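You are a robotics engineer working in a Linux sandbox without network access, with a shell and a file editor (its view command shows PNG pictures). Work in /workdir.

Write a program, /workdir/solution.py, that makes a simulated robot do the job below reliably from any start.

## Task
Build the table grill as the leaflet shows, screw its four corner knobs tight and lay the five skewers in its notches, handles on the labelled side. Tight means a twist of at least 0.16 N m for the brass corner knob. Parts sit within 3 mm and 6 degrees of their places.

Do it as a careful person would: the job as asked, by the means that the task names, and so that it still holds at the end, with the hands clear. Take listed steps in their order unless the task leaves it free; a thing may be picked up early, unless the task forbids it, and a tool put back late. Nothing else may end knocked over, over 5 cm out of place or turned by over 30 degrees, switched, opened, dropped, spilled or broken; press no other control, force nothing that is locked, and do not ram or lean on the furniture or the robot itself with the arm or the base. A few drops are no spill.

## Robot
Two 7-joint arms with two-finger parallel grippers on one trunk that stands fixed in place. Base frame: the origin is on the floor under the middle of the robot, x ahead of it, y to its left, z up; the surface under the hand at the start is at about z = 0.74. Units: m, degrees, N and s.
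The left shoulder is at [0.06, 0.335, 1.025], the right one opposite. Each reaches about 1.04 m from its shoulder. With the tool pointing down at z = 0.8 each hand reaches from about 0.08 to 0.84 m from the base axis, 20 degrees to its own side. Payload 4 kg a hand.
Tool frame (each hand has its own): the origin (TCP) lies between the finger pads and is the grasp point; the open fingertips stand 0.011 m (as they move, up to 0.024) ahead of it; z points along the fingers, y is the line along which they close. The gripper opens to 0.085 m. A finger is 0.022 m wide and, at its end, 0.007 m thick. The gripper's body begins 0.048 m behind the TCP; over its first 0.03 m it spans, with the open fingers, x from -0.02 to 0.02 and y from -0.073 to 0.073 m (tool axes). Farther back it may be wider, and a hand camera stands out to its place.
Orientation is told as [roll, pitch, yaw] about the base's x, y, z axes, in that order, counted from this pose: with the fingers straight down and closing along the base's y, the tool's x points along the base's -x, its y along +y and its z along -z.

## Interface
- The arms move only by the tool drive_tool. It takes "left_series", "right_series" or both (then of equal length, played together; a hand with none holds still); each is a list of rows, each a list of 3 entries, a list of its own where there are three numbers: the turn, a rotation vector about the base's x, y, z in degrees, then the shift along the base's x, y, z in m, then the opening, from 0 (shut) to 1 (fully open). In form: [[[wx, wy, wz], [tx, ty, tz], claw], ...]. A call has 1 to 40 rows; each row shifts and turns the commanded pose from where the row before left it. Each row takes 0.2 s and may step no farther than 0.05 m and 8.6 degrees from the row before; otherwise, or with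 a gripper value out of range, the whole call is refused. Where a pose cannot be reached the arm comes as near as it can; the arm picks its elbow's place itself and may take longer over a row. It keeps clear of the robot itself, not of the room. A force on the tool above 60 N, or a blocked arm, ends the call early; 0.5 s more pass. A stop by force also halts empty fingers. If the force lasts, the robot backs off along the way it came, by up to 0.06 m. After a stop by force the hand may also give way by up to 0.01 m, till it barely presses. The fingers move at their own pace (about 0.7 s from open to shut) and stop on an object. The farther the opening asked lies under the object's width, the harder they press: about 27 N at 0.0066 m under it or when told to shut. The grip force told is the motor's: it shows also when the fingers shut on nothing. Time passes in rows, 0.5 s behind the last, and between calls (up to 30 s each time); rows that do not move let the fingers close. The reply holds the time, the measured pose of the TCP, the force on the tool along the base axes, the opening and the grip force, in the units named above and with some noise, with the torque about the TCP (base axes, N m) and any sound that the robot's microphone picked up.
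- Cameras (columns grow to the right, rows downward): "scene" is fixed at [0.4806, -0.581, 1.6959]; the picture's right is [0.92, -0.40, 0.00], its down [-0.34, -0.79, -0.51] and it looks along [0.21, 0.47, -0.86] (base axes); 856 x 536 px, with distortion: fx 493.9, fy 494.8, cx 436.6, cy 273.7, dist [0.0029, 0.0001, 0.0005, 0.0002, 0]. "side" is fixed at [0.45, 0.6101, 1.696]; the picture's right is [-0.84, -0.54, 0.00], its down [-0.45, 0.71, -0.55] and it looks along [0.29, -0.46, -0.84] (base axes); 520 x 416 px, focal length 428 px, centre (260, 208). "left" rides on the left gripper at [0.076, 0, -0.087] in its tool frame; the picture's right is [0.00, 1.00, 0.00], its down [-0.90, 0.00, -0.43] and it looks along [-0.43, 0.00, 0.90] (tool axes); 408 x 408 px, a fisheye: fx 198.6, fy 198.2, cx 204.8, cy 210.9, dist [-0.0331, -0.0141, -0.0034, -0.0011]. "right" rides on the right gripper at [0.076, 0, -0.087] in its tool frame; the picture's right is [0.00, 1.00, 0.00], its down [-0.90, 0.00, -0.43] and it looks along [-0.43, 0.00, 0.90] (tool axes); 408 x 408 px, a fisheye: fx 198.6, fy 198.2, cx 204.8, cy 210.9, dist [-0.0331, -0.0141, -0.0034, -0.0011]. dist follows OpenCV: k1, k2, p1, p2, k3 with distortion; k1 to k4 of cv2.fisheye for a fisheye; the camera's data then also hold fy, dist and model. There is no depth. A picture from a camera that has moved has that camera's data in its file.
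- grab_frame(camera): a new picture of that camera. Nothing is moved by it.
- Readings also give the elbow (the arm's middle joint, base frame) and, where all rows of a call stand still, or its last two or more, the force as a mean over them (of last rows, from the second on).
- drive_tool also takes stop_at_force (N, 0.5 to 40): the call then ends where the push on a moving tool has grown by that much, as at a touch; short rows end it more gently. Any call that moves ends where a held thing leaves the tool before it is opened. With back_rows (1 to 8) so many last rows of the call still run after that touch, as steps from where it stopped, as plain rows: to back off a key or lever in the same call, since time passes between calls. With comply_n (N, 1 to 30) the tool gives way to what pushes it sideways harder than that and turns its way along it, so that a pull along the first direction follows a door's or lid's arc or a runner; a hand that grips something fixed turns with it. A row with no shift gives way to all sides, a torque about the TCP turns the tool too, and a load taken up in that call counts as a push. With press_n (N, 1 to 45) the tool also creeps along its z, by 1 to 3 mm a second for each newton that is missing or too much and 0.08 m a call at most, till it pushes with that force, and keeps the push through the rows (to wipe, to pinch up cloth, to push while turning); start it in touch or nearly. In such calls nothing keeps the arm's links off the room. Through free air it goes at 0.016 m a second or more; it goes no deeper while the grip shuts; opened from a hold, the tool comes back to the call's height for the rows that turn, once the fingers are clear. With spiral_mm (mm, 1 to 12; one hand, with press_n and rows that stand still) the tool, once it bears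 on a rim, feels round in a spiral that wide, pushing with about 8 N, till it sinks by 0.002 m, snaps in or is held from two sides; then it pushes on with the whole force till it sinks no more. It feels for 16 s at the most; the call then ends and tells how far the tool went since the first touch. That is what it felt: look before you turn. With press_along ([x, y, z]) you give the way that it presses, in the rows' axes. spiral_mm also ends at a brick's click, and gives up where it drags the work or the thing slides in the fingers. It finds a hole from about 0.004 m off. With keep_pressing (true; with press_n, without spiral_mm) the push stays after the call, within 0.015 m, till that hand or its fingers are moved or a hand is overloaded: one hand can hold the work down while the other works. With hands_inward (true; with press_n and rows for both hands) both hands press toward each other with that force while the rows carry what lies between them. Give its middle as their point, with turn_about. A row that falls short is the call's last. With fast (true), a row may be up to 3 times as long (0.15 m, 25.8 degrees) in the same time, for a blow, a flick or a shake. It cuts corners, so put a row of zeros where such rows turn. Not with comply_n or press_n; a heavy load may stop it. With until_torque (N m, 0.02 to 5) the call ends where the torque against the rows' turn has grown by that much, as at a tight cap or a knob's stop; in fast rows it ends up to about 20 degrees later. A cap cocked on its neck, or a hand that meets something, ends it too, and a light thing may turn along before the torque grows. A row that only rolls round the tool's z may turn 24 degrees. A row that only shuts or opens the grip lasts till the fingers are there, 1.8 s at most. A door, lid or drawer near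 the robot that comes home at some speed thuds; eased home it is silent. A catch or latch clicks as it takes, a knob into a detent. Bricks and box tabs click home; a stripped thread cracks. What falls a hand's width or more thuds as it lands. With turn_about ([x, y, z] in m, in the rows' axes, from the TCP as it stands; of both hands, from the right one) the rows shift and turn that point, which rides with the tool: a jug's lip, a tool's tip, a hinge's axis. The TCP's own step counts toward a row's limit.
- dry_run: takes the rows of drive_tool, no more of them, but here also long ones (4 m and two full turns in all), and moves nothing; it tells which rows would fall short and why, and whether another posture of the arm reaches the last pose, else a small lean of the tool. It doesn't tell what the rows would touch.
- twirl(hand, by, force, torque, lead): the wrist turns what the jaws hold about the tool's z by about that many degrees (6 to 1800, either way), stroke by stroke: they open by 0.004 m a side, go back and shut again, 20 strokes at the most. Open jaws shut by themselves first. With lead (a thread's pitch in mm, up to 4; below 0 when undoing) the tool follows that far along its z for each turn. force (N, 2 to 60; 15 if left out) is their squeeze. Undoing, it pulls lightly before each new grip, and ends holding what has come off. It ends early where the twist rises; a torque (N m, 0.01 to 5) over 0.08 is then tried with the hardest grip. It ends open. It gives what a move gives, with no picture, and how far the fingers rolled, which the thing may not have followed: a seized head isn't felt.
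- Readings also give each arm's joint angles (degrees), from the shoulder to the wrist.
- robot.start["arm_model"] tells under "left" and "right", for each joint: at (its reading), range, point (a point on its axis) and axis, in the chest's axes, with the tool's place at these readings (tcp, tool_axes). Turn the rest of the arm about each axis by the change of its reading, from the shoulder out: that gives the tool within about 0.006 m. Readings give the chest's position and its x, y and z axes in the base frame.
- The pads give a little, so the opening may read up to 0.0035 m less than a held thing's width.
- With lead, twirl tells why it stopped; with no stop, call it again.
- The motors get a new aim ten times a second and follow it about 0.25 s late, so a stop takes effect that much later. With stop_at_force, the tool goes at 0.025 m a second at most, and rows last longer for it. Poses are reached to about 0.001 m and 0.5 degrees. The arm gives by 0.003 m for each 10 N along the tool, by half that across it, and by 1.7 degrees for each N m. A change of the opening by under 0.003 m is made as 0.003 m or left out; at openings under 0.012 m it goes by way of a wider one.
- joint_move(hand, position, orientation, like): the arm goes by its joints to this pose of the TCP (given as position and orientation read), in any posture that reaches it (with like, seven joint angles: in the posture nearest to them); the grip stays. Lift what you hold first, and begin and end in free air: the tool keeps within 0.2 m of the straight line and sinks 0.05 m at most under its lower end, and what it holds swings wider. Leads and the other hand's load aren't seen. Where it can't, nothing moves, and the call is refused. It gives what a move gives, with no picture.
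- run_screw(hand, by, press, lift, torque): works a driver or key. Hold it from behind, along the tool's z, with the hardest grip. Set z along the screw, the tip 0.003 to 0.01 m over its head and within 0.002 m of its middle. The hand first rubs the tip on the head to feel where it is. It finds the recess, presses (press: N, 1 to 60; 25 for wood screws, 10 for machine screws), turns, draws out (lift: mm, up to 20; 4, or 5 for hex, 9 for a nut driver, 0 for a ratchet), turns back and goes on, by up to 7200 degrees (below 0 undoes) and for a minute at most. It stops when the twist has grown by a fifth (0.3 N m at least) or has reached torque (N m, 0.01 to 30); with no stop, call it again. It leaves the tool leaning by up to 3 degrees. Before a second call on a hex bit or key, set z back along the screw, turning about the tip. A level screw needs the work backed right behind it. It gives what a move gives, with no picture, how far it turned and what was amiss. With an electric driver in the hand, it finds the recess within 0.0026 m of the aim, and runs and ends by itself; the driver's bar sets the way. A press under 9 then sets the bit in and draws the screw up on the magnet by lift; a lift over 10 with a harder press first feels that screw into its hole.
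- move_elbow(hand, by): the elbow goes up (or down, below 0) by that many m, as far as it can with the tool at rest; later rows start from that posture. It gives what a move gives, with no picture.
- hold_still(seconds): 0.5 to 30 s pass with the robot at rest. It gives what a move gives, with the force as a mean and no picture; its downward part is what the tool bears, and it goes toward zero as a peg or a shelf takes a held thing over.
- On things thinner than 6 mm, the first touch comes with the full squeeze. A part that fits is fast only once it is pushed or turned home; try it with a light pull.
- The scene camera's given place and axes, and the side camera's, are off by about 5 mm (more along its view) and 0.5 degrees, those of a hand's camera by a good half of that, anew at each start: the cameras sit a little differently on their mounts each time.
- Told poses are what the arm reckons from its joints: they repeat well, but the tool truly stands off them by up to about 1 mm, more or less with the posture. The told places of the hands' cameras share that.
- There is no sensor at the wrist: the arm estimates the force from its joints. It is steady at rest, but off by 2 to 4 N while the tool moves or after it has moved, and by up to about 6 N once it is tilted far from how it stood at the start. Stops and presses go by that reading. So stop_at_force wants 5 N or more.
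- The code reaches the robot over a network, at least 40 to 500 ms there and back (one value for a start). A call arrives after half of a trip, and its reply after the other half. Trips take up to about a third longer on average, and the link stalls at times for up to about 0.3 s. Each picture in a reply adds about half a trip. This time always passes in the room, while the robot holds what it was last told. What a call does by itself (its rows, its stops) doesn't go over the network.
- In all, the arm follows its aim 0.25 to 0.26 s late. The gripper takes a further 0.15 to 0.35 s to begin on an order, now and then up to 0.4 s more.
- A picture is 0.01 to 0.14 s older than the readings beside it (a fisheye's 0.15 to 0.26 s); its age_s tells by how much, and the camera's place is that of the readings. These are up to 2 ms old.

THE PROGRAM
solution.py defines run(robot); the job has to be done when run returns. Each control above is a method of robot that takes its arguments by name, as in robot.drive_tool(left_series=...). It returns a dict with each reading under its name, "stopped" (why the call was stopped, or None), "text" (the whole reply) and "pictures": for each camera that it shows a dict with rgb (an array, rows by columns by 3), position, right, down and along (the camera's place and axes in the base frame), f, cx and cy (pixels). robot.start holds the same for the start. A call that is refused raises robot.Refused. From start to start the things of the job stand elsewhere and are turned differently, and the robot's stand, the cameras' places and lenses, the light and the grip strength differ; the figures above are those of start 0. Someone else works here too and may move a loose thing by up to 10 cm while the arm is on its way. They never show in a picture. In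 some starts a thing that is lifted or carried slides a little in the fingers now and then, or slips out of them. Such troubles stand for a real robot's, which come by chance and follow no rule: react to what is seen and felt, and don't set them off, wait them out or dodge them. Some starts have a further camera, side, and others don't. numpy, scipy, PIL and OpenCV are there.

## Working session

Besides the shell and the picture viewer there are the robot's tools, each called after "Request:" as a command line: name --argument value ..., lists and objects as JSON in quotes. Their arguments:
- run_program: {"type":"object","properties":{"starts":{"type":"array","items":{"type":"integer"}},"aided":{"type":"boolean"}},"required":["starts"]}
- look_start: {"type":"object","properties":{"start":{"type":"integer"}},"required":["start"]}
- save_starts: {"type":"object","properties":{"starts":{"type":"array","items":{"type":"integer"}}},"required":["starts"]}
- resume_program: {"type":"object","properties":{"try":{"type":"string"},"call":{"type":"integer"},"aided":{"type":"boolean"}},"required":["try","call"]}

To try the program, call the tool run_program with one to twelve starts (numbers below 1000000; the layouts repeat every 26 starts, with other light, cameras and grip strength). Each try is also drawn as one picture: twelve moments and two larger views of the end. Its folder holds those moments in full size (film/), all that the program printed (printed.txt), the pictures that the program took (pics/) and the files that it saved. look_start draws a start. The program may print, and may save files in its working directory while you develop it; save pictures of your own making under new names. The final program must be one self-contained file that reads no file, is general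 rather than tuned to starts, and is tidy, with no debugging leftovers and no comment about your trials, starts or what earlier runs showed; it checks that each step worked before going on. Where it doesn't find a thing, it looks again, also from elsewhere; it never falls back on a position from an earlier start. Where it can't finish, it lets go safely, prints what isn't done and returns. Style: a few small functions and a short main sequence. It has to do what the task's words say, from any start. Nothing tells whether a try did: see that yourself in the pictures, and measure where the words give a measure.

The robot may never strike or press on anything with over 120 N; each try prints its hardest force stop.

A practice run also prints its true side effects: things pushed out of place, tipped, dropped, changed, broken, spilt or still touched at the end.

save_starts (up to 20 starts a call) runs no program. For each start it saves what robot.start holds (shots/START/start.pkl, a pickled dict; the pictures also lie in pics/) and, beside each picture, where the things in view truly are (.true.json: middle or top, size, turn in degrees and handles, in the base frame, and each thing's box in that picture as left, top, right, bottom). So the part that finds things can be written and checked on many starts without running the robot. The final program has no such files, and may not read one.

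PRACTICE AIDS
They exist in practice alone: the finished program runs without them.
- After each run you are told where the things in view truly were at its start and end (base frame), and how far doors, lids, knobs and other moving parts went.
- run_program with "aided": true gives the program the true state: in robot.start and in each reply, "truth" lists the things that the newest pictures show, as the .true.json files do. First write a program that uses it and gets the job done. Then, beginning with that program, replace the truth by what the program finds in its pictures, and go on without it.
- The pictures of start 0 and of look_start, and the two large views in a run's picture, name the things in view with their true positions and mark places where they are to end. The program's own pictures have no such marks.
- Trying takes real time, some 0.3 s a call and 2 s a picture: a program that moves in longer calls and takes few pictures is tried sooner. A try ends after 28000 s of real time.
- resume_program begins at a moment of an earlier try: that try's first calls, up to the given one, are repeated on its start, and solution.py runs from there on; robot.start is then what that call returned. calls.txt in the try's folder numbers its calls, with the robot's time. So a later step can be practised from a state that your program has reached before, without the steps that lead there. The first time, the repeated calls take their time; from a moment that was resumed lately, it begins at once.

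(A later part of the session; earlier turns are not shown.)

View /workdir/runs/033_start144/film.png

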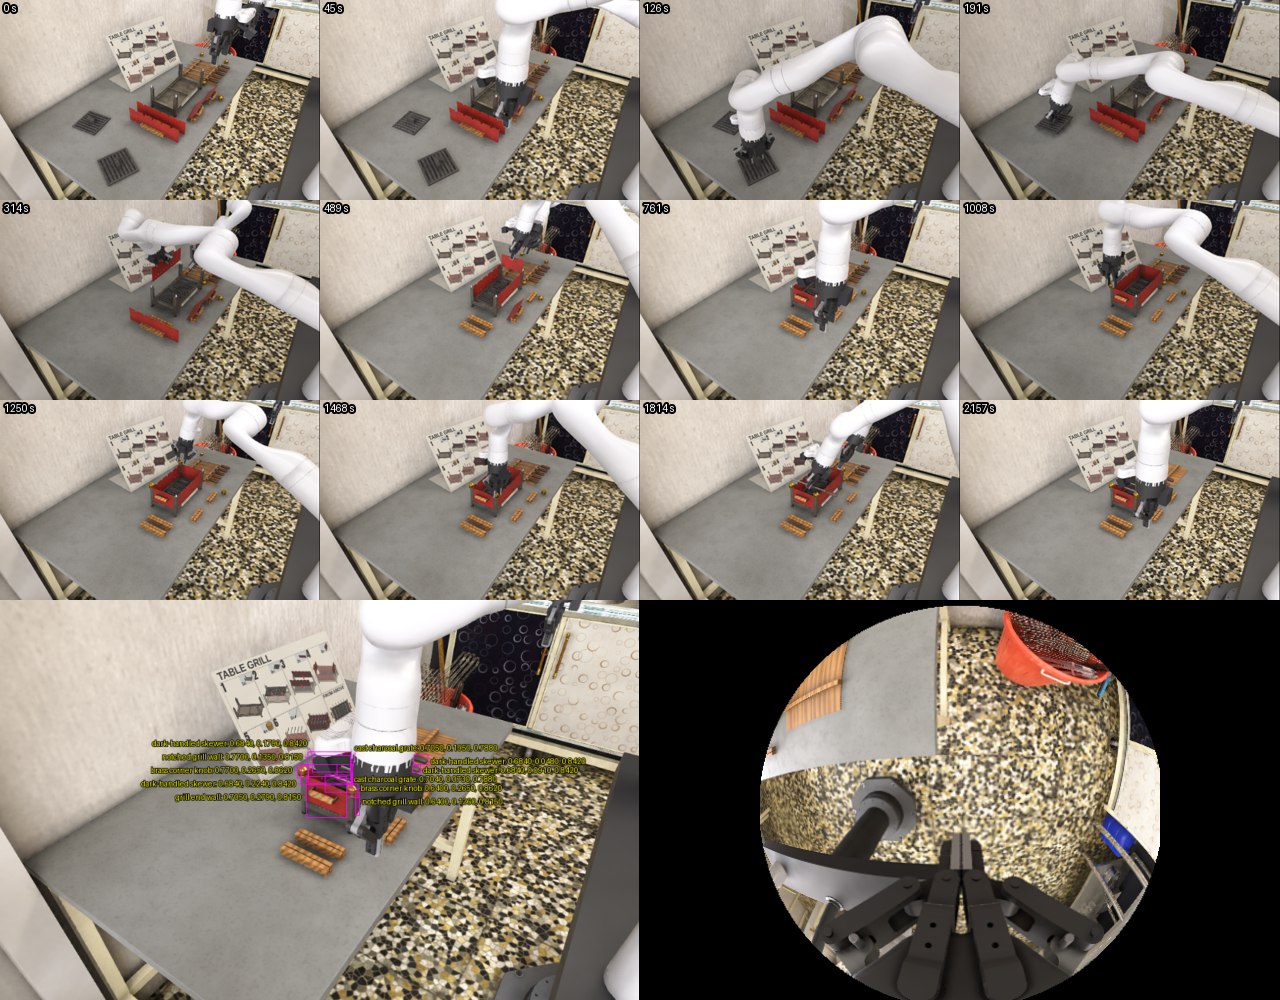

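```bash
cd /workdir; grep -n "twirl" -A32 solution.py | sed -n 1,120p
```

```text
1954:    replies = (arm.call("twirl", hand=arm.name, by=300, force=20, torque=TIGHT, lead=PITCH / MM) for _ in range(3))
1955-    tight = any("rose" in str(reply["stopped"]) for reply in replies)
1956-    arm.open_to(KNOB_PLAY)
1957-    arm.move(arm.pose + 0.04 * Z, step=0.015)
1958-    if not tight:
1959-        take_off(shop, knob)
1960-        raise Trouble("the knob did not get tight")
1961-    shop.tight.add(seat)
1962-
1963-
1964-def install(shop, kind, seat):
1965-    """Makes the next move toward having a part in this seat."""
1966-    shop.started = True
1967-    for arm in shop.arms:
1968-        if arm.load is not None:
1969-            return fit(shop, arm, seat) if arm.plan.final else put_back(shop, arm)
1970-    loose = shop.loose(kind)
1971-    in_seat = [thing for thing in loose if norm(thing.middle - shop.pan.pose @ seat @ kind.spot) < kind.hover + 0.01]
1972-    if not loose:
1973-        return shop.search_around(shop.pan.pose.p)
1974-    if not in_seat:
1975-        shop.pan_goal = plan_slide(shop, kind, seat)
1976-        slide = norm(shop.pan.pose.twist_to(shop.pan_goal) * (1, 1, 1, 2, 2, 2)) > 9
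1977-        for thing in itertools.chain(crowding(shop, loose), shut_in(shop, kind), blockers(shop, shop.pan_goal) if slide else ()):
1978-            return set_aside(shop, thing)
1979-        if slide:
1980-            return slide_pan(shop, shop.pan_goal)
1981-    astray = [thing for thing in loose if 0 < thing.tries < 4]     # these may lie on the others
1982-    carry(shop, in_seat or astray or loose, seat)
1983-
1984-
1985-def last_look(shop):
1986-    """Makes sure that the knobs are down and that the skewers still lie in their notches."""
```

Request:
run_program --starts '[154,155,156,157,158,159,160,161,162,163,164,165]' --aided false

```text
start 154: the program ran to its end; ended at 2497 s after 1123 calls; force stops 0; side effects: none; picture: runs/034_start154/film.png
truly, at the start (base frame, m): notched grill wall middle [0.72, 0.195, 0.778], turned 0.0 degrees; grill end wall middle [0.537, 0.042, 0.747], turned -104.0 degrees; cast charcoal grate middle [0.648, 0.372, 0.754], turned -74.0 degrees; notched grill wall middle [0.72, 0.247, 0.778], turned 0.0 degrees; grill end wall middle [0.654, -0.037, 0.747], turned 93.0 degrees; cast charcoal grate middle [0.837, 0.346, 0.754], turned -175.0 degrees; dark-handled skewer middle [0.75, -0.227, 0.76], turned -90.0 degrees; dark-handled skewer middle [0.701, -0.176, 0.745], turned -88.0 degrees; dark-handled skewer middle [0.75, -0.315, 0.76], turned -90.0 degrees; dark-handled skewer middle [0.75, -0.359, 0.76], turned -90.0 degrees; dark-handled skewer middle [0.749, -0.501, 0.745], turned -51.0 degrees; brass corner knob middle [0.58, -0.27, 0.752], turned -95.0 degrees; brass corner knob middle [0.548, -0.075, 0.752], turned 55.0 degrees; brass corner knob middle [0.589, -0.374, 0.752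], turned 135.0 degrees; brass corner knob middle [0.59, -0.427, 0.752], turned -136.0 degrees
truly, at the end (base frame, m): notched grill wall middle [0.82, -0.018, 0.815], turned 88.0 degrees; grill end wall middle [0.759, 0.128, 0.815], turned 179.0 degrees; cast charcoal grate middle [0.754, -0.078, 0.788], turned -91.0 degrees; notched grill wall middle [0.69, -0.015, 0.815], turned -92.0 degrees; grill end wall middle [0.752, -0.16, 0.815], turned -1.0 degrees; cast charcoal grate middle [0.757, 0.045, 0.788], turned 89.0 degrees; dark-handled skewer middle [0.733, -0.016, 0.842], turned -91.0 degrees; dark-handled skewer middle [0.732, -0.103, 0.842], turned -91.0 degrees; dark-handled skewer middle [0.735, 0.073, 0.842], turned -91.0 degrees; dark-handled skewer middle [0.735, 0.029, 0.842], turned -91.0 degrees; dark-handled skewer middle [0.733, -0.059, 0.842], turned -92.0 degrees; brass corner knob middle [0.693, 0.115, 0.862], turned 78.0 degrees; brass corner knob middle [0.823, 0.112, 0.862], turned -6.0 degrees; brass corner knob middle [0.686, -0.145, 0.862], turned 13.0 degrees; brass corner knob middle [0.816, -0.148, 0.862], turned 158.0 degrees
While fitting grate 1: the end wall has slipped from the hand.
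While fitting grate 1: the left arm stopped short: out of reach.
While fitting grate 1: the left arm stopped short: out of reach.
While fitting grate 1: the grate has slipped from the hand.
While fitting long wall 1: the long wall has slipped from the hand.
While fitting long wall 2: the long wall has slipped from the hand.
While fitting end wall 1: the end wall has slipped from the hand.
While fitting knob 3: the knob has slipped from the hand.
While fitting skewer 1: the skewer is not where it was.
While fitting skewer 1: the skewer is not where it was.
While fitting skewer 1: the skewer is not where it was.
The grill is built, its knobs are tight and the skewers lie in it.

start 155: the program ran to its end; ended at 1990 s after 806 calls; force stops 0; side effects: none; picture: runs/034_start155/film.png
truly, at the start (base frame, m): notched grill wall middle [0.67, 0.345, 0.778], turned 0.0 degrees; grill end wall middle [0.561, 0.201, 0.751], turned 90.0 degrees; cast charcoal grate middle [0.56, 0.522, 0.754], turned -61.0 degrees; notched grill wall middle [0.67, 0.397, 0.778], turned 0.0 degrees; grill end wall middle [0.541, 0.055, 0.778], turned -90.0 degrees; cast charcoal grate middle [0.823, 0.537, 0.754], turned 113.0 degrees; dark-handled skewer middle [0.726, -0.049, 0.745], turned -89.0 degrees; dark-handled skewer middle [0.7, -0.121, 0.76], turned -90.0 degrees; dark-handled skewer middle [0.7, -0.165, 0.76], turned -90.0 degrees; dark-handled skewer middle [0.7, -0.209, 0.76], turned -90.0 degrees; dark-handled skewer middle [0.7, -0.253, 0.76], turned -90.0 degrees; brass corner knob middle [0.618, -0.287, 0.752], turned 83.0 degrees; brass corner knob middle [0.793, -0.355, 0.752], turned -21.0 degrees; brass corner knob middle [0.717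, -0.365, 0.752], turned 63.0 degrees; brass corner knob middle [0.542, -0.284, 0.752], turned 34.0 degrees; table grill pan middle [0.705, 0.135, 0.801], turned -90.0 degrees
truly, at the end (base frame, m): notched grill wall middle [0.77, 0.136, 0.815], turned -90.0 degrees; grill end wall middle [0.705, 0.279, 0.815], turned 180.0 degrees; cast charcoal grate middle [0.705, 0.074, 0.788], turned -90.0 degrees; notched grill wall middle [0.64, 0.135, 0.815], turned -90.0 degrees; grill end wall middle [0.704, -0.009, 0.815], turned 0.0 degrees; cast charcoal grate middle [0.705, 0.195, 0.788], turned 90.0 degrees; dark-handled skewer middle [0.684, 0.09, 0.842], turned -90.0 degrees; dark-handled skewer middle [0.683, 0.224, 0.842], turned -90.0 degrees; dark-handled skewer middle [0.683, 0.179, 0.842], turned -90.0 degrees; dark-handled skewer middle [0.684, 0.136, 0.842], turned -90.0 degrees; dark-handled skewer middle [0.684, 0.047, 0.842], turned -90.0 degrees; brass corner knob middle [0.77, 0.005, 0.862], turned 24.0 degrees; brass corner knob middle [0.64, 0.265, 0.862], turned 101.0 degrees; brass corner knob middle [0.64, 0.005, 0.862], turned 169.0 degrees; brass corner knob middle [0.77, 0.265, 0.862], turned 54.0 degrees
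The grill is built, its knobs are tight and the skewers lie in it.

start 156: the program ran to its end; ended at 1887 s after 769 calls; force stops 0; side effects: none; picture: runs/034_start156/film.png
truly, at the start (base frame, m): notched grill wall middle [0.67, 0.245, 0.778], turned 0.0 degrees; grill end wall middle [0.562, 0.093, 0.761], turned -115.0 degrees; cast charcoal grate middle [0.62, 0.429, 0.754], turned 28.0 degrees; notched grill wall middle [0.67, 0.297, 0.778], turned 0.0 degrees; grill end wall middle [0.546, -0.06, 0.761], turned 114.0 degrees; cast charcoal grate middle [0.928, 0.384, 0.754], turned 109.0 degrees; dark-handled skewer middle [0.7, -0.177, 0.76], turned -90.0 degrees; dark-handled skewer middle [0.7, -0.221, 0.76], turned -90.0 degrees; dark-handled skewer middle [0.7, -0.265, 0.76], turned -90.0 degrees; dark-handled skewer middle [0.7, -0.309, 0.76], turned -90.0 degrees; dark-handled skewer middle [0.656, -0.418, 0.745], turned -70.0 degrees; brass corner knob middle [0.492, -0.363, 0.752], turned -129.0 degrees; brass corner knob middle [0.54, -0.207, 0.752], turned -166.0 degrees; brass corner knob middle [0.877, -0.113, 0.752], turned -56.0 degrees; brass corner knob middle [0.542, -0.335, 0.752], turned -87.0 degrees; table grill pan middle [0.705, 0.035, 0.801], turned -90.0 degrees
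truly, at the end (base frame, m): notched grill wall middle [0.77, 0.035, 0.815], turned -90.0 degrees; grill end wall middle [0.705, 0.179, 0.815], turned -180.0 degrees; cast charcoal grate middle [0.706, -0.027, 0.788], turned 90.0 degrees; notched grill wall middle [0.64, 0.035, 0.815], turned -90.0 degrees; grill end wall middle [0.706, -0.109, 0.815], turned 0.0 degrees; cast charcoal grate middle [0.706, 0.095, 0.788], turned 90.0 degrees; dark-handled skewer middle [0.684, -0.009, 0.842], turned -90.0 degrees; dark-handled skewer middle [0.685, 0.123, 0.842], turned -90.0 degrees; dark-handled skewer middle [0.684, 0.079, 0.842], turned -90.0 degrees; dark-handled skewer middle [0.685, 0.034, 0.842], turned -90.0 degrees; dark-handled skewer middle [0.683, -0.053, 0.842], turned -90.0 degrees; brass corner knob middle [0.64, 0.165, 0.862], turned -146.0 degrees; brass corner knob middle [0.77, 0.165, 0.862], turned -179.0 degrees; brass corner knob middle [0.77, -0.095, 0.862], turned -29.0 degrees; brass corner knob middle [0.64, -0.095, 0.862], turned 158.0 degrees
The grill is built, its knobs are tight and the skewers lie in it.

start 157: the program ran to its end; ended at 1746 s after 768 calls; force stops 0; side effects: none; picture: runs/034_start157/film.png
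truly, at the start (base frame, m): notched grill wall middle [0.67, 0.195, 0.778], turned 0.0 degrees; grill end wall middle [0.541, 0.065, 0.778], turned -90.0 degrees; cast charcoal grate middle [0.591, 0.38, 0.754], turned -10.0 degrees; notched grill wall middle [0.67, 0.247, 0.778], turned 0.0 degrees; grill end wall middle [0.525, -0.186, 0.747], turned 86.0 degrees; cast charcoal grate middle [0.751, 0.37, 0.754], turned -163.0 degrees; dark-handled skewer middle [0.7, -0.227, 0.76], turned -90.0 degrees; dark-handled skewer middle [0.7, -0.271, 0.76], turned -90.0 degrees; dark-handled skewer middle [0.7, -0.315, 0.76], turned -90.0 degrees; dark-handled skewer middle [0.7, -0.359, 0.76], turned -90.0 degrees; dark-handled skewer middle [0.763, -0.48, 0.745], turned 128.0 degrees; brass corner knob middle [0.586, -0.106, 0.752], turned -139.0 degrees; brass corner knob middle [0.581, -0.166, 0.752], turned -54.0 degrees; brass corner knob middle [0.515, -0.343, 0.752], turned 164.0 degrees; brass corner knob middle [0.565, -0.49, 0.752], turned 97.0 degrees; table grill pan middle [0.705, -0.015, 0.801], turned -90.0 degrees
truly, at the end (base frame, m): notched grill wall middle [0.771, -0.015, 0.815], turned 90.0 degrees; grill end wall middle [0.705, -0.159, 0.815], turned 0.0 degrees; cast charcoal grate middle [0.705, 0.045, 0.788], turned -90.0 degrees; notched grill wall middle [0.64, -0.015, 0.815], turned -90.0 degrees; grill end wall middle [0.706, 0.129, 0.815], turned 180.0 degrees; cast charcoal grate middle [0.706, -0.077, 0.788], turned -90.0 degrees; dark-handled skewer middle [0.685, -0.059, 0.842], turned -90.0 degrees; dark-handled skewer middle [0.685, 0.073, 0.842], turned -90.0 degrees; dark-handled skewer middle [0.685, 0.029, 0.842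], turned -90.0 degrees; dark-handled skewer middle [0.685, -0.014, 0.842], turned -90.0 degrees; dark-handled skewer middle [0.685, -0.102, 0.842], turned -90.0 degrees; brass corner knob middle [0.77, -0.145, 0.862], turned -120.0 degrees; brass corner knob middle [0.77, 0.115, 0.862], turned -34.0 degrees; brass corner knob middle [0.64, 0.115, 0.862], turned -55.0 degrees; brass corner knob middle [0.64, -0.145, 0.862], turned -126.0 degrees
The grill is built, its knobs are tight and the skewers lie in it.

start 158: the program ran to its end; ended at 2192 s after 836 calls; force stops 0; side effects: none; picture: runs/034_start158/film.png
truly, at the start (base frame, m): notched grill wall middle [0.67, 0.145, 0.778], turned 0.0 degrees; grill end wall middle [0.541, 0.015, 0.778], turned -90.0 degrees; cast charcoal grate middle [0.6, 0.364, 0.754], turned 173.0 degrees; notched grill wall middle [0.67, 0.197, 0.778], turned 0.0 degrees; grill end wall middle [0.541, -0.145, 0.778], turned -90.0 degrees; cast charcoal grate middle [0.761, 0.347, 0.754], turned -106.0 degrees; dark-handled skewer middle [0.749, -0.244, 0.745], turned -6.0 degrees; dark-handled skewer middle [0.491, -0.149, 0.745], turned 6.0 degrees; dark-handled skewer middle [0.7, -0.365, 0.76], turned -90.0 degrees; dark-handled skewer middle [0.7, -0.409, 0.76], turned -90.0 degrees; dark-handled skewer middle [0.719, -0.454, 0.76], turned 95.0 degrees; brass corner knob middle [0.597, 0.013, 0.752], turned 146.0 degrees; brass corner knob middle [0.713, -0.575, 0.752], turned -4.0 degrees; brass corner knob middle [0.542, -0.269, 0.752], turned 176.0 degrees; brass corner knob middle [0.561, -0.527, 0.752], turned -172.0 degrees; table grill pan middle [0.705, -0.065, 0.801], turned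 -90.0 degrees
truly, at the end (base frame, m): notched grill wall middle [0.77, -0.064, 0.815], turned 90.0 degrees; grill end wall middle [0.705, 0.079, 0.815], turned -180.0 degrees; cast charcoal grate middle [0.705, -0.004, 0.788], turned 90.0 degrees; notched grill wall middle [0.64, -0.064, 0.815], turned -90.0 degrees; grill end wall middle [0.706, -0.209, 0.815], turned 0.0 degrees; cast charcoal grate middle [0.705, -0.128, 0.788], turned -90.0 degrees; dark-handled skewer middle [0.685, -0.109, 0.842], turned -180.0 degrees; dark-handled skewer middle [0.683, -0.064, 0.842], turned -90.0 degrees; dark-handled skewer middle [0.685, 0.024, 0.842], turned -90.0 degrees; dark-handled skewer middle [0.684, -0.02, 0.842], turned -90.0 degrees; dark-handled skewer middle [0.684, -0.152, 0.842], turned -90.0 degrees; brass corner knob middle [0.64, -0.195, 0.862], turned -150.0 degrees; brass corner knob middle [0.77, -0.195, 0.862], turned 96.0 degrees; brass corner knob middle [0.77, 0.065, 0.862], turned 155.0 degrees; brass corner knob middle [0.64, 0.065, 0.862], turned -14.0 degrees
While fitting skewer 4: the skewer has slipped from the hand.
The grill is built, its knobs are tight and the skewers lie in it.

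start 159: the program ran to its end; ended at 1909 s after 864 calls; force stops 0; side effects: none; picture: runs/034_start159/film.png
truly, at the start (base frame, m): notched grill wall middle [0.67, 0.345, 0.778], turned 0.0 degrees; grill end wall middle [0.534, 0.228, 0.761], turned 109.0 degrees; cast charcoal grate middle [0.618, 0.592, 0.754], turned -160.0 degrees; notched grill wall middle [0.67, 0.397, 0.778], turned 0.0 degrees; grill end wall middle [0.566, 0.08, 0.761], turned -100.0 degrees; cast charcoal grate middle [0.914, 0.481, 0.754], turned -8.0 degrees; dark-handled skewer middle [0.758, -0.062, 0.758], turned 86.0 degrees; dark-handled skewer middle [0.7, -0.121, 0.76], turned -90.0 degrees; dark-handled skewer middle [0.7, -0.165, 0.76], turned -90.0 degrees; dark-handled skewer middle [0.7, -0.209, 0.76], turned -90.0 degrees; dark-handled skewer middle [0.725, -0.331, 0.745], turned -66.0 degrees; brass corner knob middle [0.562, -0.028, 0.752], turned 58.0 degrees; brass corner knob middle [0.552, -0.392, 0.752], turned 104.0 degrees; brass corner knob middle [0.515, 0.08, 0.752], turned 131.0 degrees; brass corner knob middle [0.565, -0.275, 0.752], turned -153.0 degrees; table grill pan middle [0.705, 0.135, 0.801], turned -90.0 degrees
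truly, at the end (base frame, m): notched grill wall middle [0.77, 0.135, 0.815], turned -90.0 degrees; grill end wall middle [0.705, 0.279, 0.815], turned -180.0 degrees; cast charcoal grate middle [0.706, 0.073, 0.788], turned 90.0 degrees; notched grill wall middle [0.64, 0.136, 0.815], turned -90.0 degrees; grill end wall middle [0.706, -0.009, 0.815], turned 0.0 degrees; cast charcoal grate middle [0.705, 0.196, 0.788], turned 90.0 degrees; dark-handled skewer middle [0.684, 0.048, 0.842], turned -90.0 degrees; dark-handled skewer middle [0.683, 0.223, 0.842], turned -90.0 degrees; dark-handled skewer middle [0.683, 0.18, 0.842], turned -90.0 degrees; dark-handled skewer middle [0.684, 0.136, 0.842], turned -90.0 degrees; dark-handled skewer middle [0.685, 0.092, 0.842], turned -90.0 degrees; brass corner knob middle [0.77, 0.265, 0.862], turned -2.0 degrees; brass corner knob middle [0.64, 0.005, 0.862], turned -108.0 degrees; brass corner knob middle [0.77, 0.005, 0.862], turned 171.0 degrees; brass corner knob middle [0.64, 0.265, 0.862], turned 147.0 degrees
While fitting grate 2: the grate is not where it was.
While fitting grate 2: the grate is not where it was.
The grill is built, its knobs are tight and the skewers lie in it.

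start 160: the program ran to its end; ended at 1777 s after 771 calls; force stops 0; side effects: none; picture: runs/034_start160/film.png
truly, at the start (base frame, m): notched grill wall middle [0.67, 0.245, 0.778], turned 0.0 degrees; grill end wall middle [0.552, 0.082, 0.761], turned 142.0 degrees; cast charcoal grate middle [0.583, 0.407, 0.754], turned 95.0 degrees; notched grill wall middle [0.67, 0.297, 0.778], turned 0.0 degrees; grill end wall middle [0.541, -0.045, 0.778], turned -90.0 degrees; cast charcoal grate middle [0.921, 0.434, 0.754], turned -91.0 degrees; dark-handled skewer middle [0.7, -0.177, 0.76], turned -90.0 degrees; dark-handled skewer middle [0.7, -0.221, 0.76], turned -90.0 degrees; dark-handled skewer middle [0.7, -0.265, 0.76], turned -90.0 degrees; dark-handled skewer middle [0.7, -0.309, 0.76], turned -90.0 degrees; dark-handled skewer middle [0.7, -0.353, 0.76], turned -90.0 degrees; brass corner knob middle [0.737, -0.129, 0.752], turned 79.0 degrees; brass corner knob middle [0.878, -0.29, 0.752], turned -9.0 degrees; brass corner knob middle [0.649, -0.406, 0.752], turned 110.0 degrees; brass corner knob middle [0.536, -0.257, 0.752], turned 6.0 degrees; table grill pan middle [0.705, 0.035, 0.801], turned -90.0 degrees
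truly, at the end (base frame, m): notched grill wall middle [0.769, 0.034, 0.815], turned -90.0 degrees; grill end wall middle [0.705, 0.178, 0.815], turned -180.0 degrees; cast charcoal grate middle [0.704, -0.027, 0.788], turned 90.0 degrees; notched grill wall middle [0.64, 0.035, 0.815], turned -90.0 degrees; grill end wall middle [0.705, -0.109, 0.815], turned 0.0 degrees; cast charcoal grate middle [0.705, 0.095, 0.788], turned -90.0 degrees; dark-handled skewer middle [0.683, -0.053, 0.842], turned -90.0 degrees; dark-handled skewer middle [0.684, 0.122, 0.842], turned -90.0 degrees; dark-handled skewer middle [0.683, 0.078, 0.842], turned -90.0 degrees; dark-handled skewer middle [0.684, 0.034, 0.842], turned -90.0 degrees; dark-handled skewer middle [0.684, -0.01, 0.842], turned -90.0 degrees; brass corner knob middle [0.77, 0.165, 0.862], turned 38.0 degrees; brass corner knob middle [0.64, -0.095, 0.862], turned 71.0 degrees; brass corner knob middle [0.77, -0.095, 0.862], turned 50.0 degrees; brass corner knob middle [0.64, 0.165, 0.862], turned -146.0 degrees
While fitting knob 3: the knob is not where it was.
The grill is built, its knobs are tight and the skewers lie in it.

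start 161: the program ran to its end; ended at 2063 s after 795 calls; force stops 0; side effects: none; picture: runs/034_start161/film.png
truly, at the start (base frame, m): notched grill wall middle [0.672, 0.245, 0.778], turned 0.0 degrees; grill end wall middle [0.515, 0.269, 0.747], turned 88.0 degrees; cast charcoal grate middle [0.647, 0.43, 0.754], turned -66.0 degrees; notched grill wall middle [0.67, 0.297, 0.778], turned 0.0 degrees; grill end wall middle [0.544, 0.051, 0.761], turned 77.0 degrees; cast charcoal grate middle [0.837, 0.453, 0.754], turned -1.0 degrees; dark-handled skewer middle [0.7, -0.177, 0.76], turned -90.0 degrees; dark-handled skewer middle [0.7, -0.221, 0.76], turned -90.0 degrees; dark-handled skewer middle [0.7, -0.265, 0.76], turned -90.0 degrees; dark-handled skewer middle [0.647, -0.426, 0.745], turned -86.0 degrees; dark-handled skewer middle [0.726, -0.338, 0.76], turned 108.0 degrees; brass corner knob middle [0.587, -0.065, 0.752], turned -2.0 degrees; brass corner knob middle [0.519, -0.074, 0.752], turned -13.0 degrees; brass corner knob middle [0.53, -0.129, 0.752], turned 53.0 degrees; brass corner knob middle [0.511, -0.34, 0.752], turned 157.0 degrees; table grill pan middle [0.705, 0.035, 0.801], turned -90.0 degrees
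truly, at the end (base frame, m): notched grill wall middle [0.77, 0.035, 0.815], turned -90.0 degrees; grill end wall middle [0.705, 0.179, 0.815], turned -180.0 degrees; cast charcoal grate middle [0.705, -0.026, 0.788], turned -90.0 degrees; notched grill wall middle [0.64, 0.035, 0.815], turned -90.0 degrees; grill end wall middle [0.706, -0.109, 0.815], turned 0.0 degrees; cast charcoal grate middle [0.705, 0.095, 0.788], turned -90.0 degrees; dark-handled skewer middle [0.684, 0.035, 0.842], turned -90.0 degrees; dark-handled skewer middle [0.684, 0.124, 0.842], turned -90.0 degrees; dark-handled skewer middle [0.683, 0.079, 0.842], turned -90.0 degrees; dark-handled skewer middle [0.684, -0.009, 0.842], turned -90.0 degrees; dark-handled skewer middle [0.684, -0.053, 0.842], turned -90.0 degrees; brass corner knob middle [0.64, 0.165, 0.862], turned -66.0 degrees; brass corner knob middle [0.77, 0.165, 0.862], turned -32.0 degrees; brass corner knob middle [0.77, -0.095, 0.862], turned -53.0 degrees; brass corner knob middle [0.64, -0.095, 0.862], turned 84.0 degrees
While fitting grate 1: the grate is not where it was.
The grill is built, its knobs are tight and the skewers lie in it.

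start 162: the program ran to its end; ended at 1822 s after 784 calls; force stops 0; side effects: none; picture: runs/034_start162/film.png
truly, at the start (base frame, m): notched grill wall middle [0.67, 0.195, 0.778], turned 0.0 degrees; grill end wall middle [0.541, 0.065, 0.778], turned -90.0 degrees; cast charcoal grate middle [0.647, 0.358, 0.754], turned 15.0 degrees; notched grill wall middle [0.67, 0.247, 0.778], turned 0.0 degrees; grill end wall middle [0.549, -0.117, 0.751], turned -89.0 degrees; cast charcoal grate middle [0.923, 0.339, 0.754], turned 160.0 degrees; dark-handled skewer middle [0.828, -0.07, 0.745], turned 174.0 degrees; dark-handled skewer middle [0.676, -0.447, 0.745], turned -91.0 degrees; dark-handled skewer middle [0.7, -0.315, 0.76], turned -90.0 degrees; dark-handled skewer middle [0.7, -0.359, 0.76], turned -90.0 degrees; dark-handled skewer middle [0.7, -0.403, 0.76], turned -90.0 degrees; brass corner knob middle [0.517, -0.312, 0.752], turned -109.0 degrees; brass corner knob middle [0.546, -0.373, 0.752], turned 139.0 degrees; brass corner knob middle [0.652, -0.509, 0.752], turned -42.0 degrees; brass corner knob middle [0.535, -0.245, 0.752], turned 51.0 degrees; table grill pan middle [0.705, -0.015, 0.801], turned -90.0 degrees
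truly, at the end (base frame, m): notched grill wall middle [0.77, -0.015, 0.815], turned 90.0 degrees; grill end wall middle [0.706, -0.159, 0.815], turned 0.0 degrees; cast charcoal grate middle [0.706, -0.076, 0.788], turned 90.0 degrees; notched grill wall middle [0.64, -0.015, 0.815], turned -90.0 degrees; grill end wall middle [0.705, 0.129, 0.815], turned 180.0 degrees; cast charcoal grate middle [0.705, 0.046, 0.788], turned 90.0 degrees; dark-handled skewer middle [0.685, -0.059, 0.842], turned -90.0 degrees; dark-handled skewer middle [0.684, -0.103, 0.842], turned -90.0 degrees; dark-handled skewer middle [0.684, 0.073, 0.842], turned -90.0 degrees; dark-handled skewer middle [0.683, 0.029, 0.842], turned -90.0 degrees; dark-handled skewer middle [0.684, -0.015, 0.842], turned -90.0 degrees; brass corner knob middle [0.77, -0.145, 0.862], turned -10.0 degrees; brass corner knob middle [0.64, -0.145, 0.862], turned 59.0 degrees; brass corner knob middle [0.64, 0.115, 0.862], turned 119.0 degrees; brass corner knob middle [0.77, 0.115, 0.862], turned 52.0 degrees
The grill is built, its knobs are tight and the skewers lie in it.

start 163: the program ran to its end; ended at 2081 s after 832 calls; force stops 0; side effects: none; picture: runs/034_start163/film.png
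truly, at the start (base frame, m): notched grill wall middle [0.72, 0.195, 0.778], turned 0.0 degrees; grill end wall middle [0.61, 0.108, 0.761], turned 82.0 degrees; cast charcoal grate middle [0.607, 0.421, 0.754], turned -153.0 degrees; notched grill wall middle [0.72, 0.247, 0.778], turned 0.0 degrees; grill end wall middle [0.61, -0.134, 0.751], turned 88.0 degrees; cast charcoal grate middle [0.83, 0.354, 0.754], turned 45.0 degrees; dark-handled skewer middle [0.75, -0.227, 0.76], turned -90.0 degrees; dark-handled skewer middle [0.75, -0.271, 0.76], turned -90.0 degrees; dark-handled skewer middle [0.75, -0.315, 0.76], turned -90.0 degrees; dark-handled skewer middle [0.75, -0.359, 0.76], turned -90.0 degrees; dark-handled skewer middle [0.75, -0.403, 0.76], turned -90.0 degrees; brass corner knob middle [0.836, -0.538, 0.752], turned -64.0 degrees; brass corner knob middle [0.605, -0.459, 0.752], turned -110.0 degrees; brass corner knob middle [0.679, -0.459, 0.752], turned -40.0 degrees; brass corner knob middle [0.581, -0.289, 0.752], turned -123.0 degrees
truly, at the end (base frame, m): notched grill wall middle [0.819, -0.013, 0.815], turned -88.0 degrees; grill end wall middle [0.758, -0.159, 0.815], turned 2.0 degrees; cast charcoal grate middle [0.752, 0.045, 0.788], turned -88.0 degrees; notched grill wall middle [0.688, -0.017, 0.815], turned -88.0 degrees; grill end wall middle [0.749, 0.128, 0.815], turned -178.0 degrees; cast charcoal grate middle [0.756, -0.076, 0.788], turned 92.0 degrees; dark-handled skewer middle [0.735, -0.104, 0.842], turned -88.0 degrees; dark-handled skewer middle [0.731, 0.073, 0.842], turned -88.0 degrees; dark-handled skewer middle [0.731, 0.028, 0.842], turned -88.0 degrees; dark-handled skewer middle [0.733, -0.016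, 0.842], turned -88.0 degrees; dark-handled skewer middle [0.734, -0.06, 0.842], turned -88.0 degrees; brass corner knob middle [0.692, -0.147, 0.862], turned 51.0 degrees; brass corner knob middle [0.685, 0.113, 0.862], turned -122.0 degrees; brass corner knob middle [0.822, -0.143, 0.862], turned -70.0 degrees; brass corner knob middle [0.815, 0.117, 0.862], turned -90.0 degrees
While fitting knob 4: the knob has slipped from the hand.
The grill is built, its knobs are tight and the skewers lie in it.

start 164: the program ran to its end; ended at 2013 s after 790 calls; force stops 0; side effects: none; picture: runs/034_start164/film.png
truly, at the start (base frame, m): notched grill wall middle [0.67, 0.245, 0.778], turned 0.0 degrees; grill end wall middle [0.541, 0.115, 0.778], turned -90.0 degrees; cast charcoal grate middle [0.597, 0.444, 0.754], turned 53.0 degrees; notched grill wall middle [0.67, 0.297, 0.778], turned 0.0 degrees; grill end wall middle [0.555, -0.05, 0.761], turned -94.0 degrees; cast charcoal grate middle [0.908, 0.381, 0.754], turned 26.0 degrees; dark-handled skewer middle [0.7, -0.177, 0.76], turned -90.0 degrees; dark-handled skewer middle [0.7, -0.221, 0.76], turned -90.0 degrees; dark-handled skewer middle [0.703, -0.14, 0.745], turned 92.0 degrees; dark-handled skewer middle [0.74, -0.295, 0.76], turned 83.0 degrees; dark-handled skewer middle [0.7, -0.353, 0.76], turned -90.0 degrees; brass corner knob middle [0.511, -0.309, 0.752], turned 21.0 degrees; brass corner knob middle [0.543, -0.15, 0.752], turned -63.0 degrees; brass corner knob middle [0.547, -0.393, 0.752], turned 57.0 degrees; brass corner knob middle [0.685, -0.42, 0.752], turned 48.0 degrees
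truly, at the end (base frame, m): notched grill wall middle [0.77, 0.035, 0.815], turned -90.0 degrees; grill end wall middle [0.705, -0.109, 0.815], turned 0.0 degrees; cast charcoal grate middle [0.706, -0.026, 0.788], turned 90.0 degrees; notched grill wall middle [0.64, 0.035, 0.815], turned -90.0 degrees; grill end wall middle [0.706, 0.179, 0.815], turned 180.0 degrees; cast charcoal grate middle [0.705, 0.096, 0.788], turned -90.0 degrees; dark-handled skewer middle [0.684, 0.036, 0.842], turned -90.0 degrees; dark-handled skewer middle [0.684, 0.124, 0.842], turned -90.0 degrees; dark-handled skewer middle [0.683, -0.008, 0.842], turned -90.0 degrees; dark-handled skewer middle [0.684, -0.052, 0.842], turned -90.0 degrees; dark-handled skewer middle [0.685, 0.08, 0.842], turned -90.0 degrees; brass corner knob middle [0.77, -0.095, 0.862], turned 122.0 degrees; brass corner knob middle [0.77, 0.165, 0.862], turned -102.0 degrees; brass corner knob middle [0.64, -0.095, 0.862], turned -59.0 degrees; brass corner knob middle [0.64, 0.165, 0.862], turned -171.0 degrees
The grill is built, its knobs are tight and the skewers lie in it.

start 165: the program ran to its end; ended at 1755 s after 773 calls; force stops 0; side effects: none; picture: runs/034_start165/film.png
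truly, at the start (base frame, m): notched grill wall middle [0.67, 0.245, 0.778], turned 0.0 degrees; grill end wall middle [0.541, 0.115, 0.778], turned -90.0 degrees; cast charcoal grate middle [0.549, 0.471, 0.754], turned -169.0 degrees; notched grill wall middle [0.67, 0.297, 0.778], turned 0.0 degrees; grill end wall middle [0.541, -0.045, 0.778], turned -90.0 degrees; cast charcoal grate middle [0.845, 0.469, 0.754], turned 131.0 degrees; dark-handled skewer middle [0.7, -0.177, 0.76], turned -90.0 degrees; dark-handled skewer middle [0.7, -0.221, 0.76], turned -90.0 degrees; dark-handled skewer middle [0.754, -0.134, 0.745], turned -90.0 degrees; dark-handled skewer middle [0.779, -0.301, 0.761], turned -74.0 degrees; dark-handled skewer middle [0.705, -0.433, 0.745], turned -65.0 degrees; brass corner knob middle [0.601, 0.13, 0.752], turned 168.0 degrees; brass corner knob middle [0.509, -0.202, 0.752], turned 27.0 degrees; brass corner knob middle [0.523, -0.345, 0.752], turned -53.0 degrees; brass corner knob middle [0.538, -0.42, 0.752], turned -179.0 degrees; table grill pan middle [0.705, 0.035, 0.801], turned -90.0 degrees
truly, at the end (base frame, m): notched grill wall middle [0.77, 0.035, 0.815], turned -90.0 degrees; grill end wall middle [0.705, 0.178, 0.815], turned -180.0 degrees; cast charcoal grate middle [0.705, 0.095, 0.788], turned 90.0 degrees; notched grill wall middle [0.64, 0.034, 0.815], turned -90.0 degrees; grill end wall middle [0.705, -0.109, 0.815], turned 0.0 degrees; cast charcoal grate middle [0.705, -0.027, 0.788], turned 89.0 degrees; dark-handled skewer middle [0.683, 0.035, 0.842], turned -90.0 degrees; dark-handled skewer middle [0.684, 0.122, 0.842], turned -89.0 degrees; dark-handled skewer middle [0.683, -0.053, 0.842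], turned -90.0 degrees; dark-handled skewer middle [0.684, 0.079, 0.842], turned -90.0 degrees; dark-handled skewer middle [0.684, -0.009, 0.842], turned -90.0 degrees; brass corner knob middle [0.77, 0.164, 0.862], turned 147.0 degrees; brass corner knob middle [0.769, -0.096, 0.862], turned -73.0 degrees; brass corner knob middle [0.64, 0.165, 0.862], turned -70.0 degrees; brass corner knob middle [0.639, -0.095, 0.862], turned 101.0 degrees
The grill is built, its knobs are tight and the skewers lie in it.
```

View /workdir/runs/034_start158/film.png

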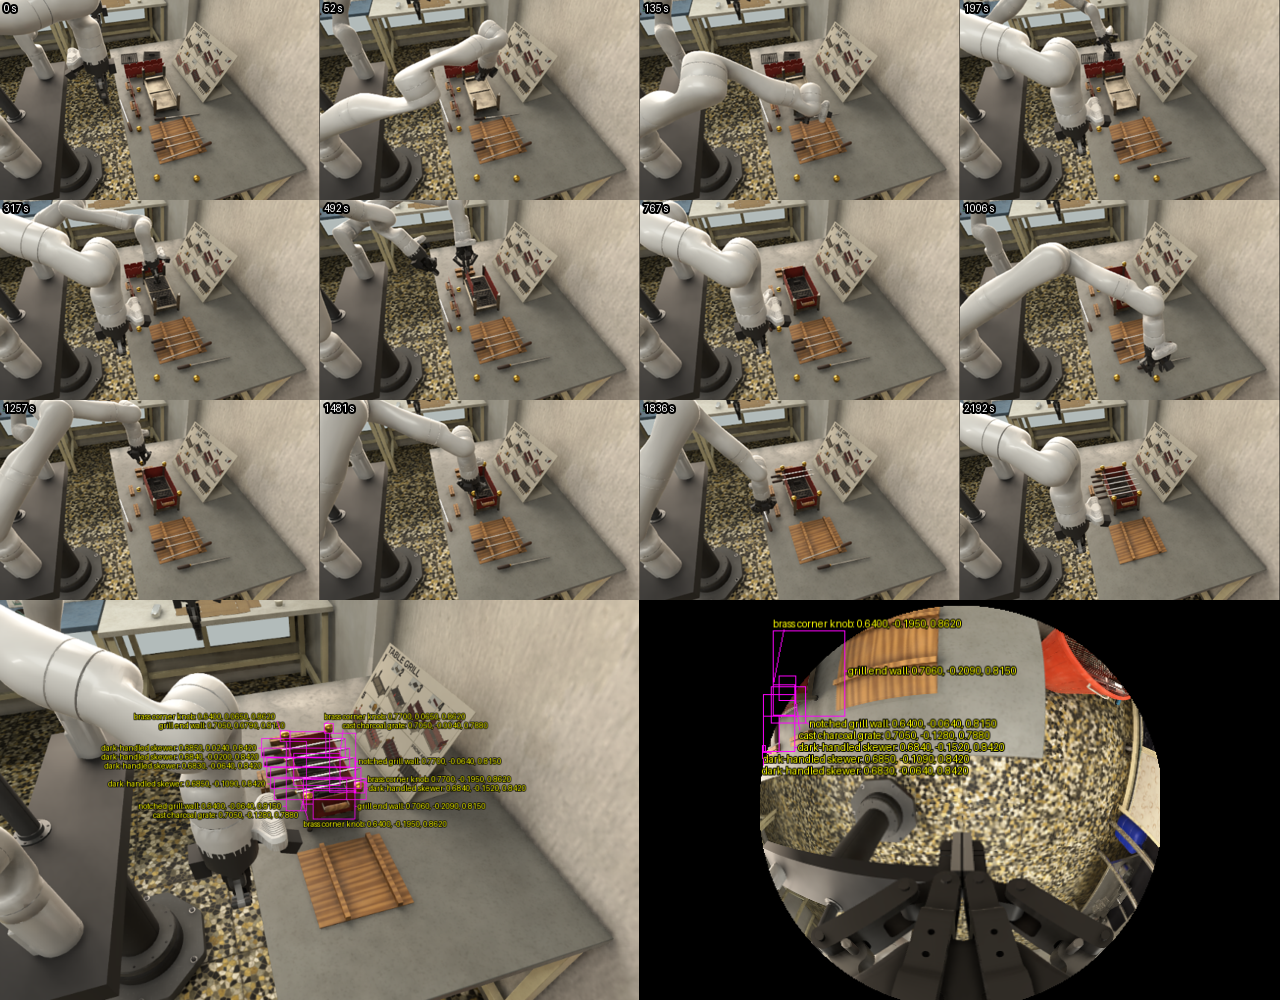

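```bash
cd /workdir; ls runs/034_start158/pics | tail -20; tail -30 runs/034_start158/calls.txt; for d in runs/034_start*; do echo $d $(grep -c twirl $d/calls.txt); done; ls src; wc -l src/*
```

```text
873_left.json
873_left.png
880_left.json
880_left.png
883_right.json
883_right.png
885_right.json
885_right.png
888_left.json
888_left.png
890_left.json
890_left.png
893_left.json
893_left.png
896_right.json
896_right.png
898_right.json
898_right.png
900_right.json
900_right.png
807 2105.1 s drive_tool
808 2105.6 s grab_frame
809 2106.2 s grab_frame
810 2109.2 s drive_tool
811 2110.5 s drive_tool
812 2111.9 s drive_tool
813 2113.8 s drive_tool
814 2115.4 s drive_tool
815 2116.9 s drive_tool
816 2117.3 s grab_frame
817 2121.8 s drive_tool
818 2124.2 s drive_tool
819 2124.6 s grab_frame
820 2129.0 s drive_tool
821 2129.5 s grab_frame
822 2136.2 s drive_tool
823 2140.8 s drive_tool
824 2141.2 s grab_frame
825 2145.6 s drive_tool
826 2146.1 s grab_frame
827 2150.6 s drive_tool
828 2151.0 s grab_frame
829 2162.4 s drive_tool
830 2166.7 s drive_tool
831 2167.1 s grab_frame
832 2171.7 s drive_tool
833 2172.2 s grab_frame
834 2178.7 s drive_tool
835 2179.1 s grab_frame
836 2191.6 s drive_tool
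runs/034_start154 4
runs/034_start155 4
runs/034_start156 4
runs/034_start157 4
runs/034_start158 4
runs/034_start159 4
runs/034_start160 4
runs/034_start161 4
runs/034_start162 4
runs/034_start163 4
runs/034_start164 4
runs/034_start165 4
a_geometry.py
b_parts.py
c_vision.py
d_arms.py
e_shop.py
f_plan.py
g_skills.py
   210 src/a_geometry.py
   435 src/b_parts.py
   384 src/c_vision.py
   227 src/d_arms.py
   276 src/e_shop.py
   154 src/f_plan.py
   421 src/g_skills.py
  2107 total
```

```bash
cd /workdir; python3 -c "
from PIL import Image
import glob
d='runs/034_start158/pics/'
ims=[Image.open(d+n).resize((816,816),Image.LANCZOS) for n in ('896_right.png','898_right.png','900_right.png','893_left.png')]
o=Image.new('RGB',(1632,1632))
for i,m in enumerate(ims): o.paste(m,((i%2)*816,(i//2)*816))
o.save('tmp/chk158.png')
"; grep -n -i "skewer" src/b_parts.py | head -40
```

```text
379:class Skewer(Kind):
381:    name = "skewer"
408:    """The table with the stands, the racks and the skewer board that are fixed to it."""
433:PAN, GRATE, LONG_WALL, END_WALL, KNOB, SKEWER = Pan(), Grate(), LongWall(), EndWall(), Knob(), Skewer()
435:PARTS = (GRATE, LONG_WALL, END_WALL, KNOB, SKEWER)
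```

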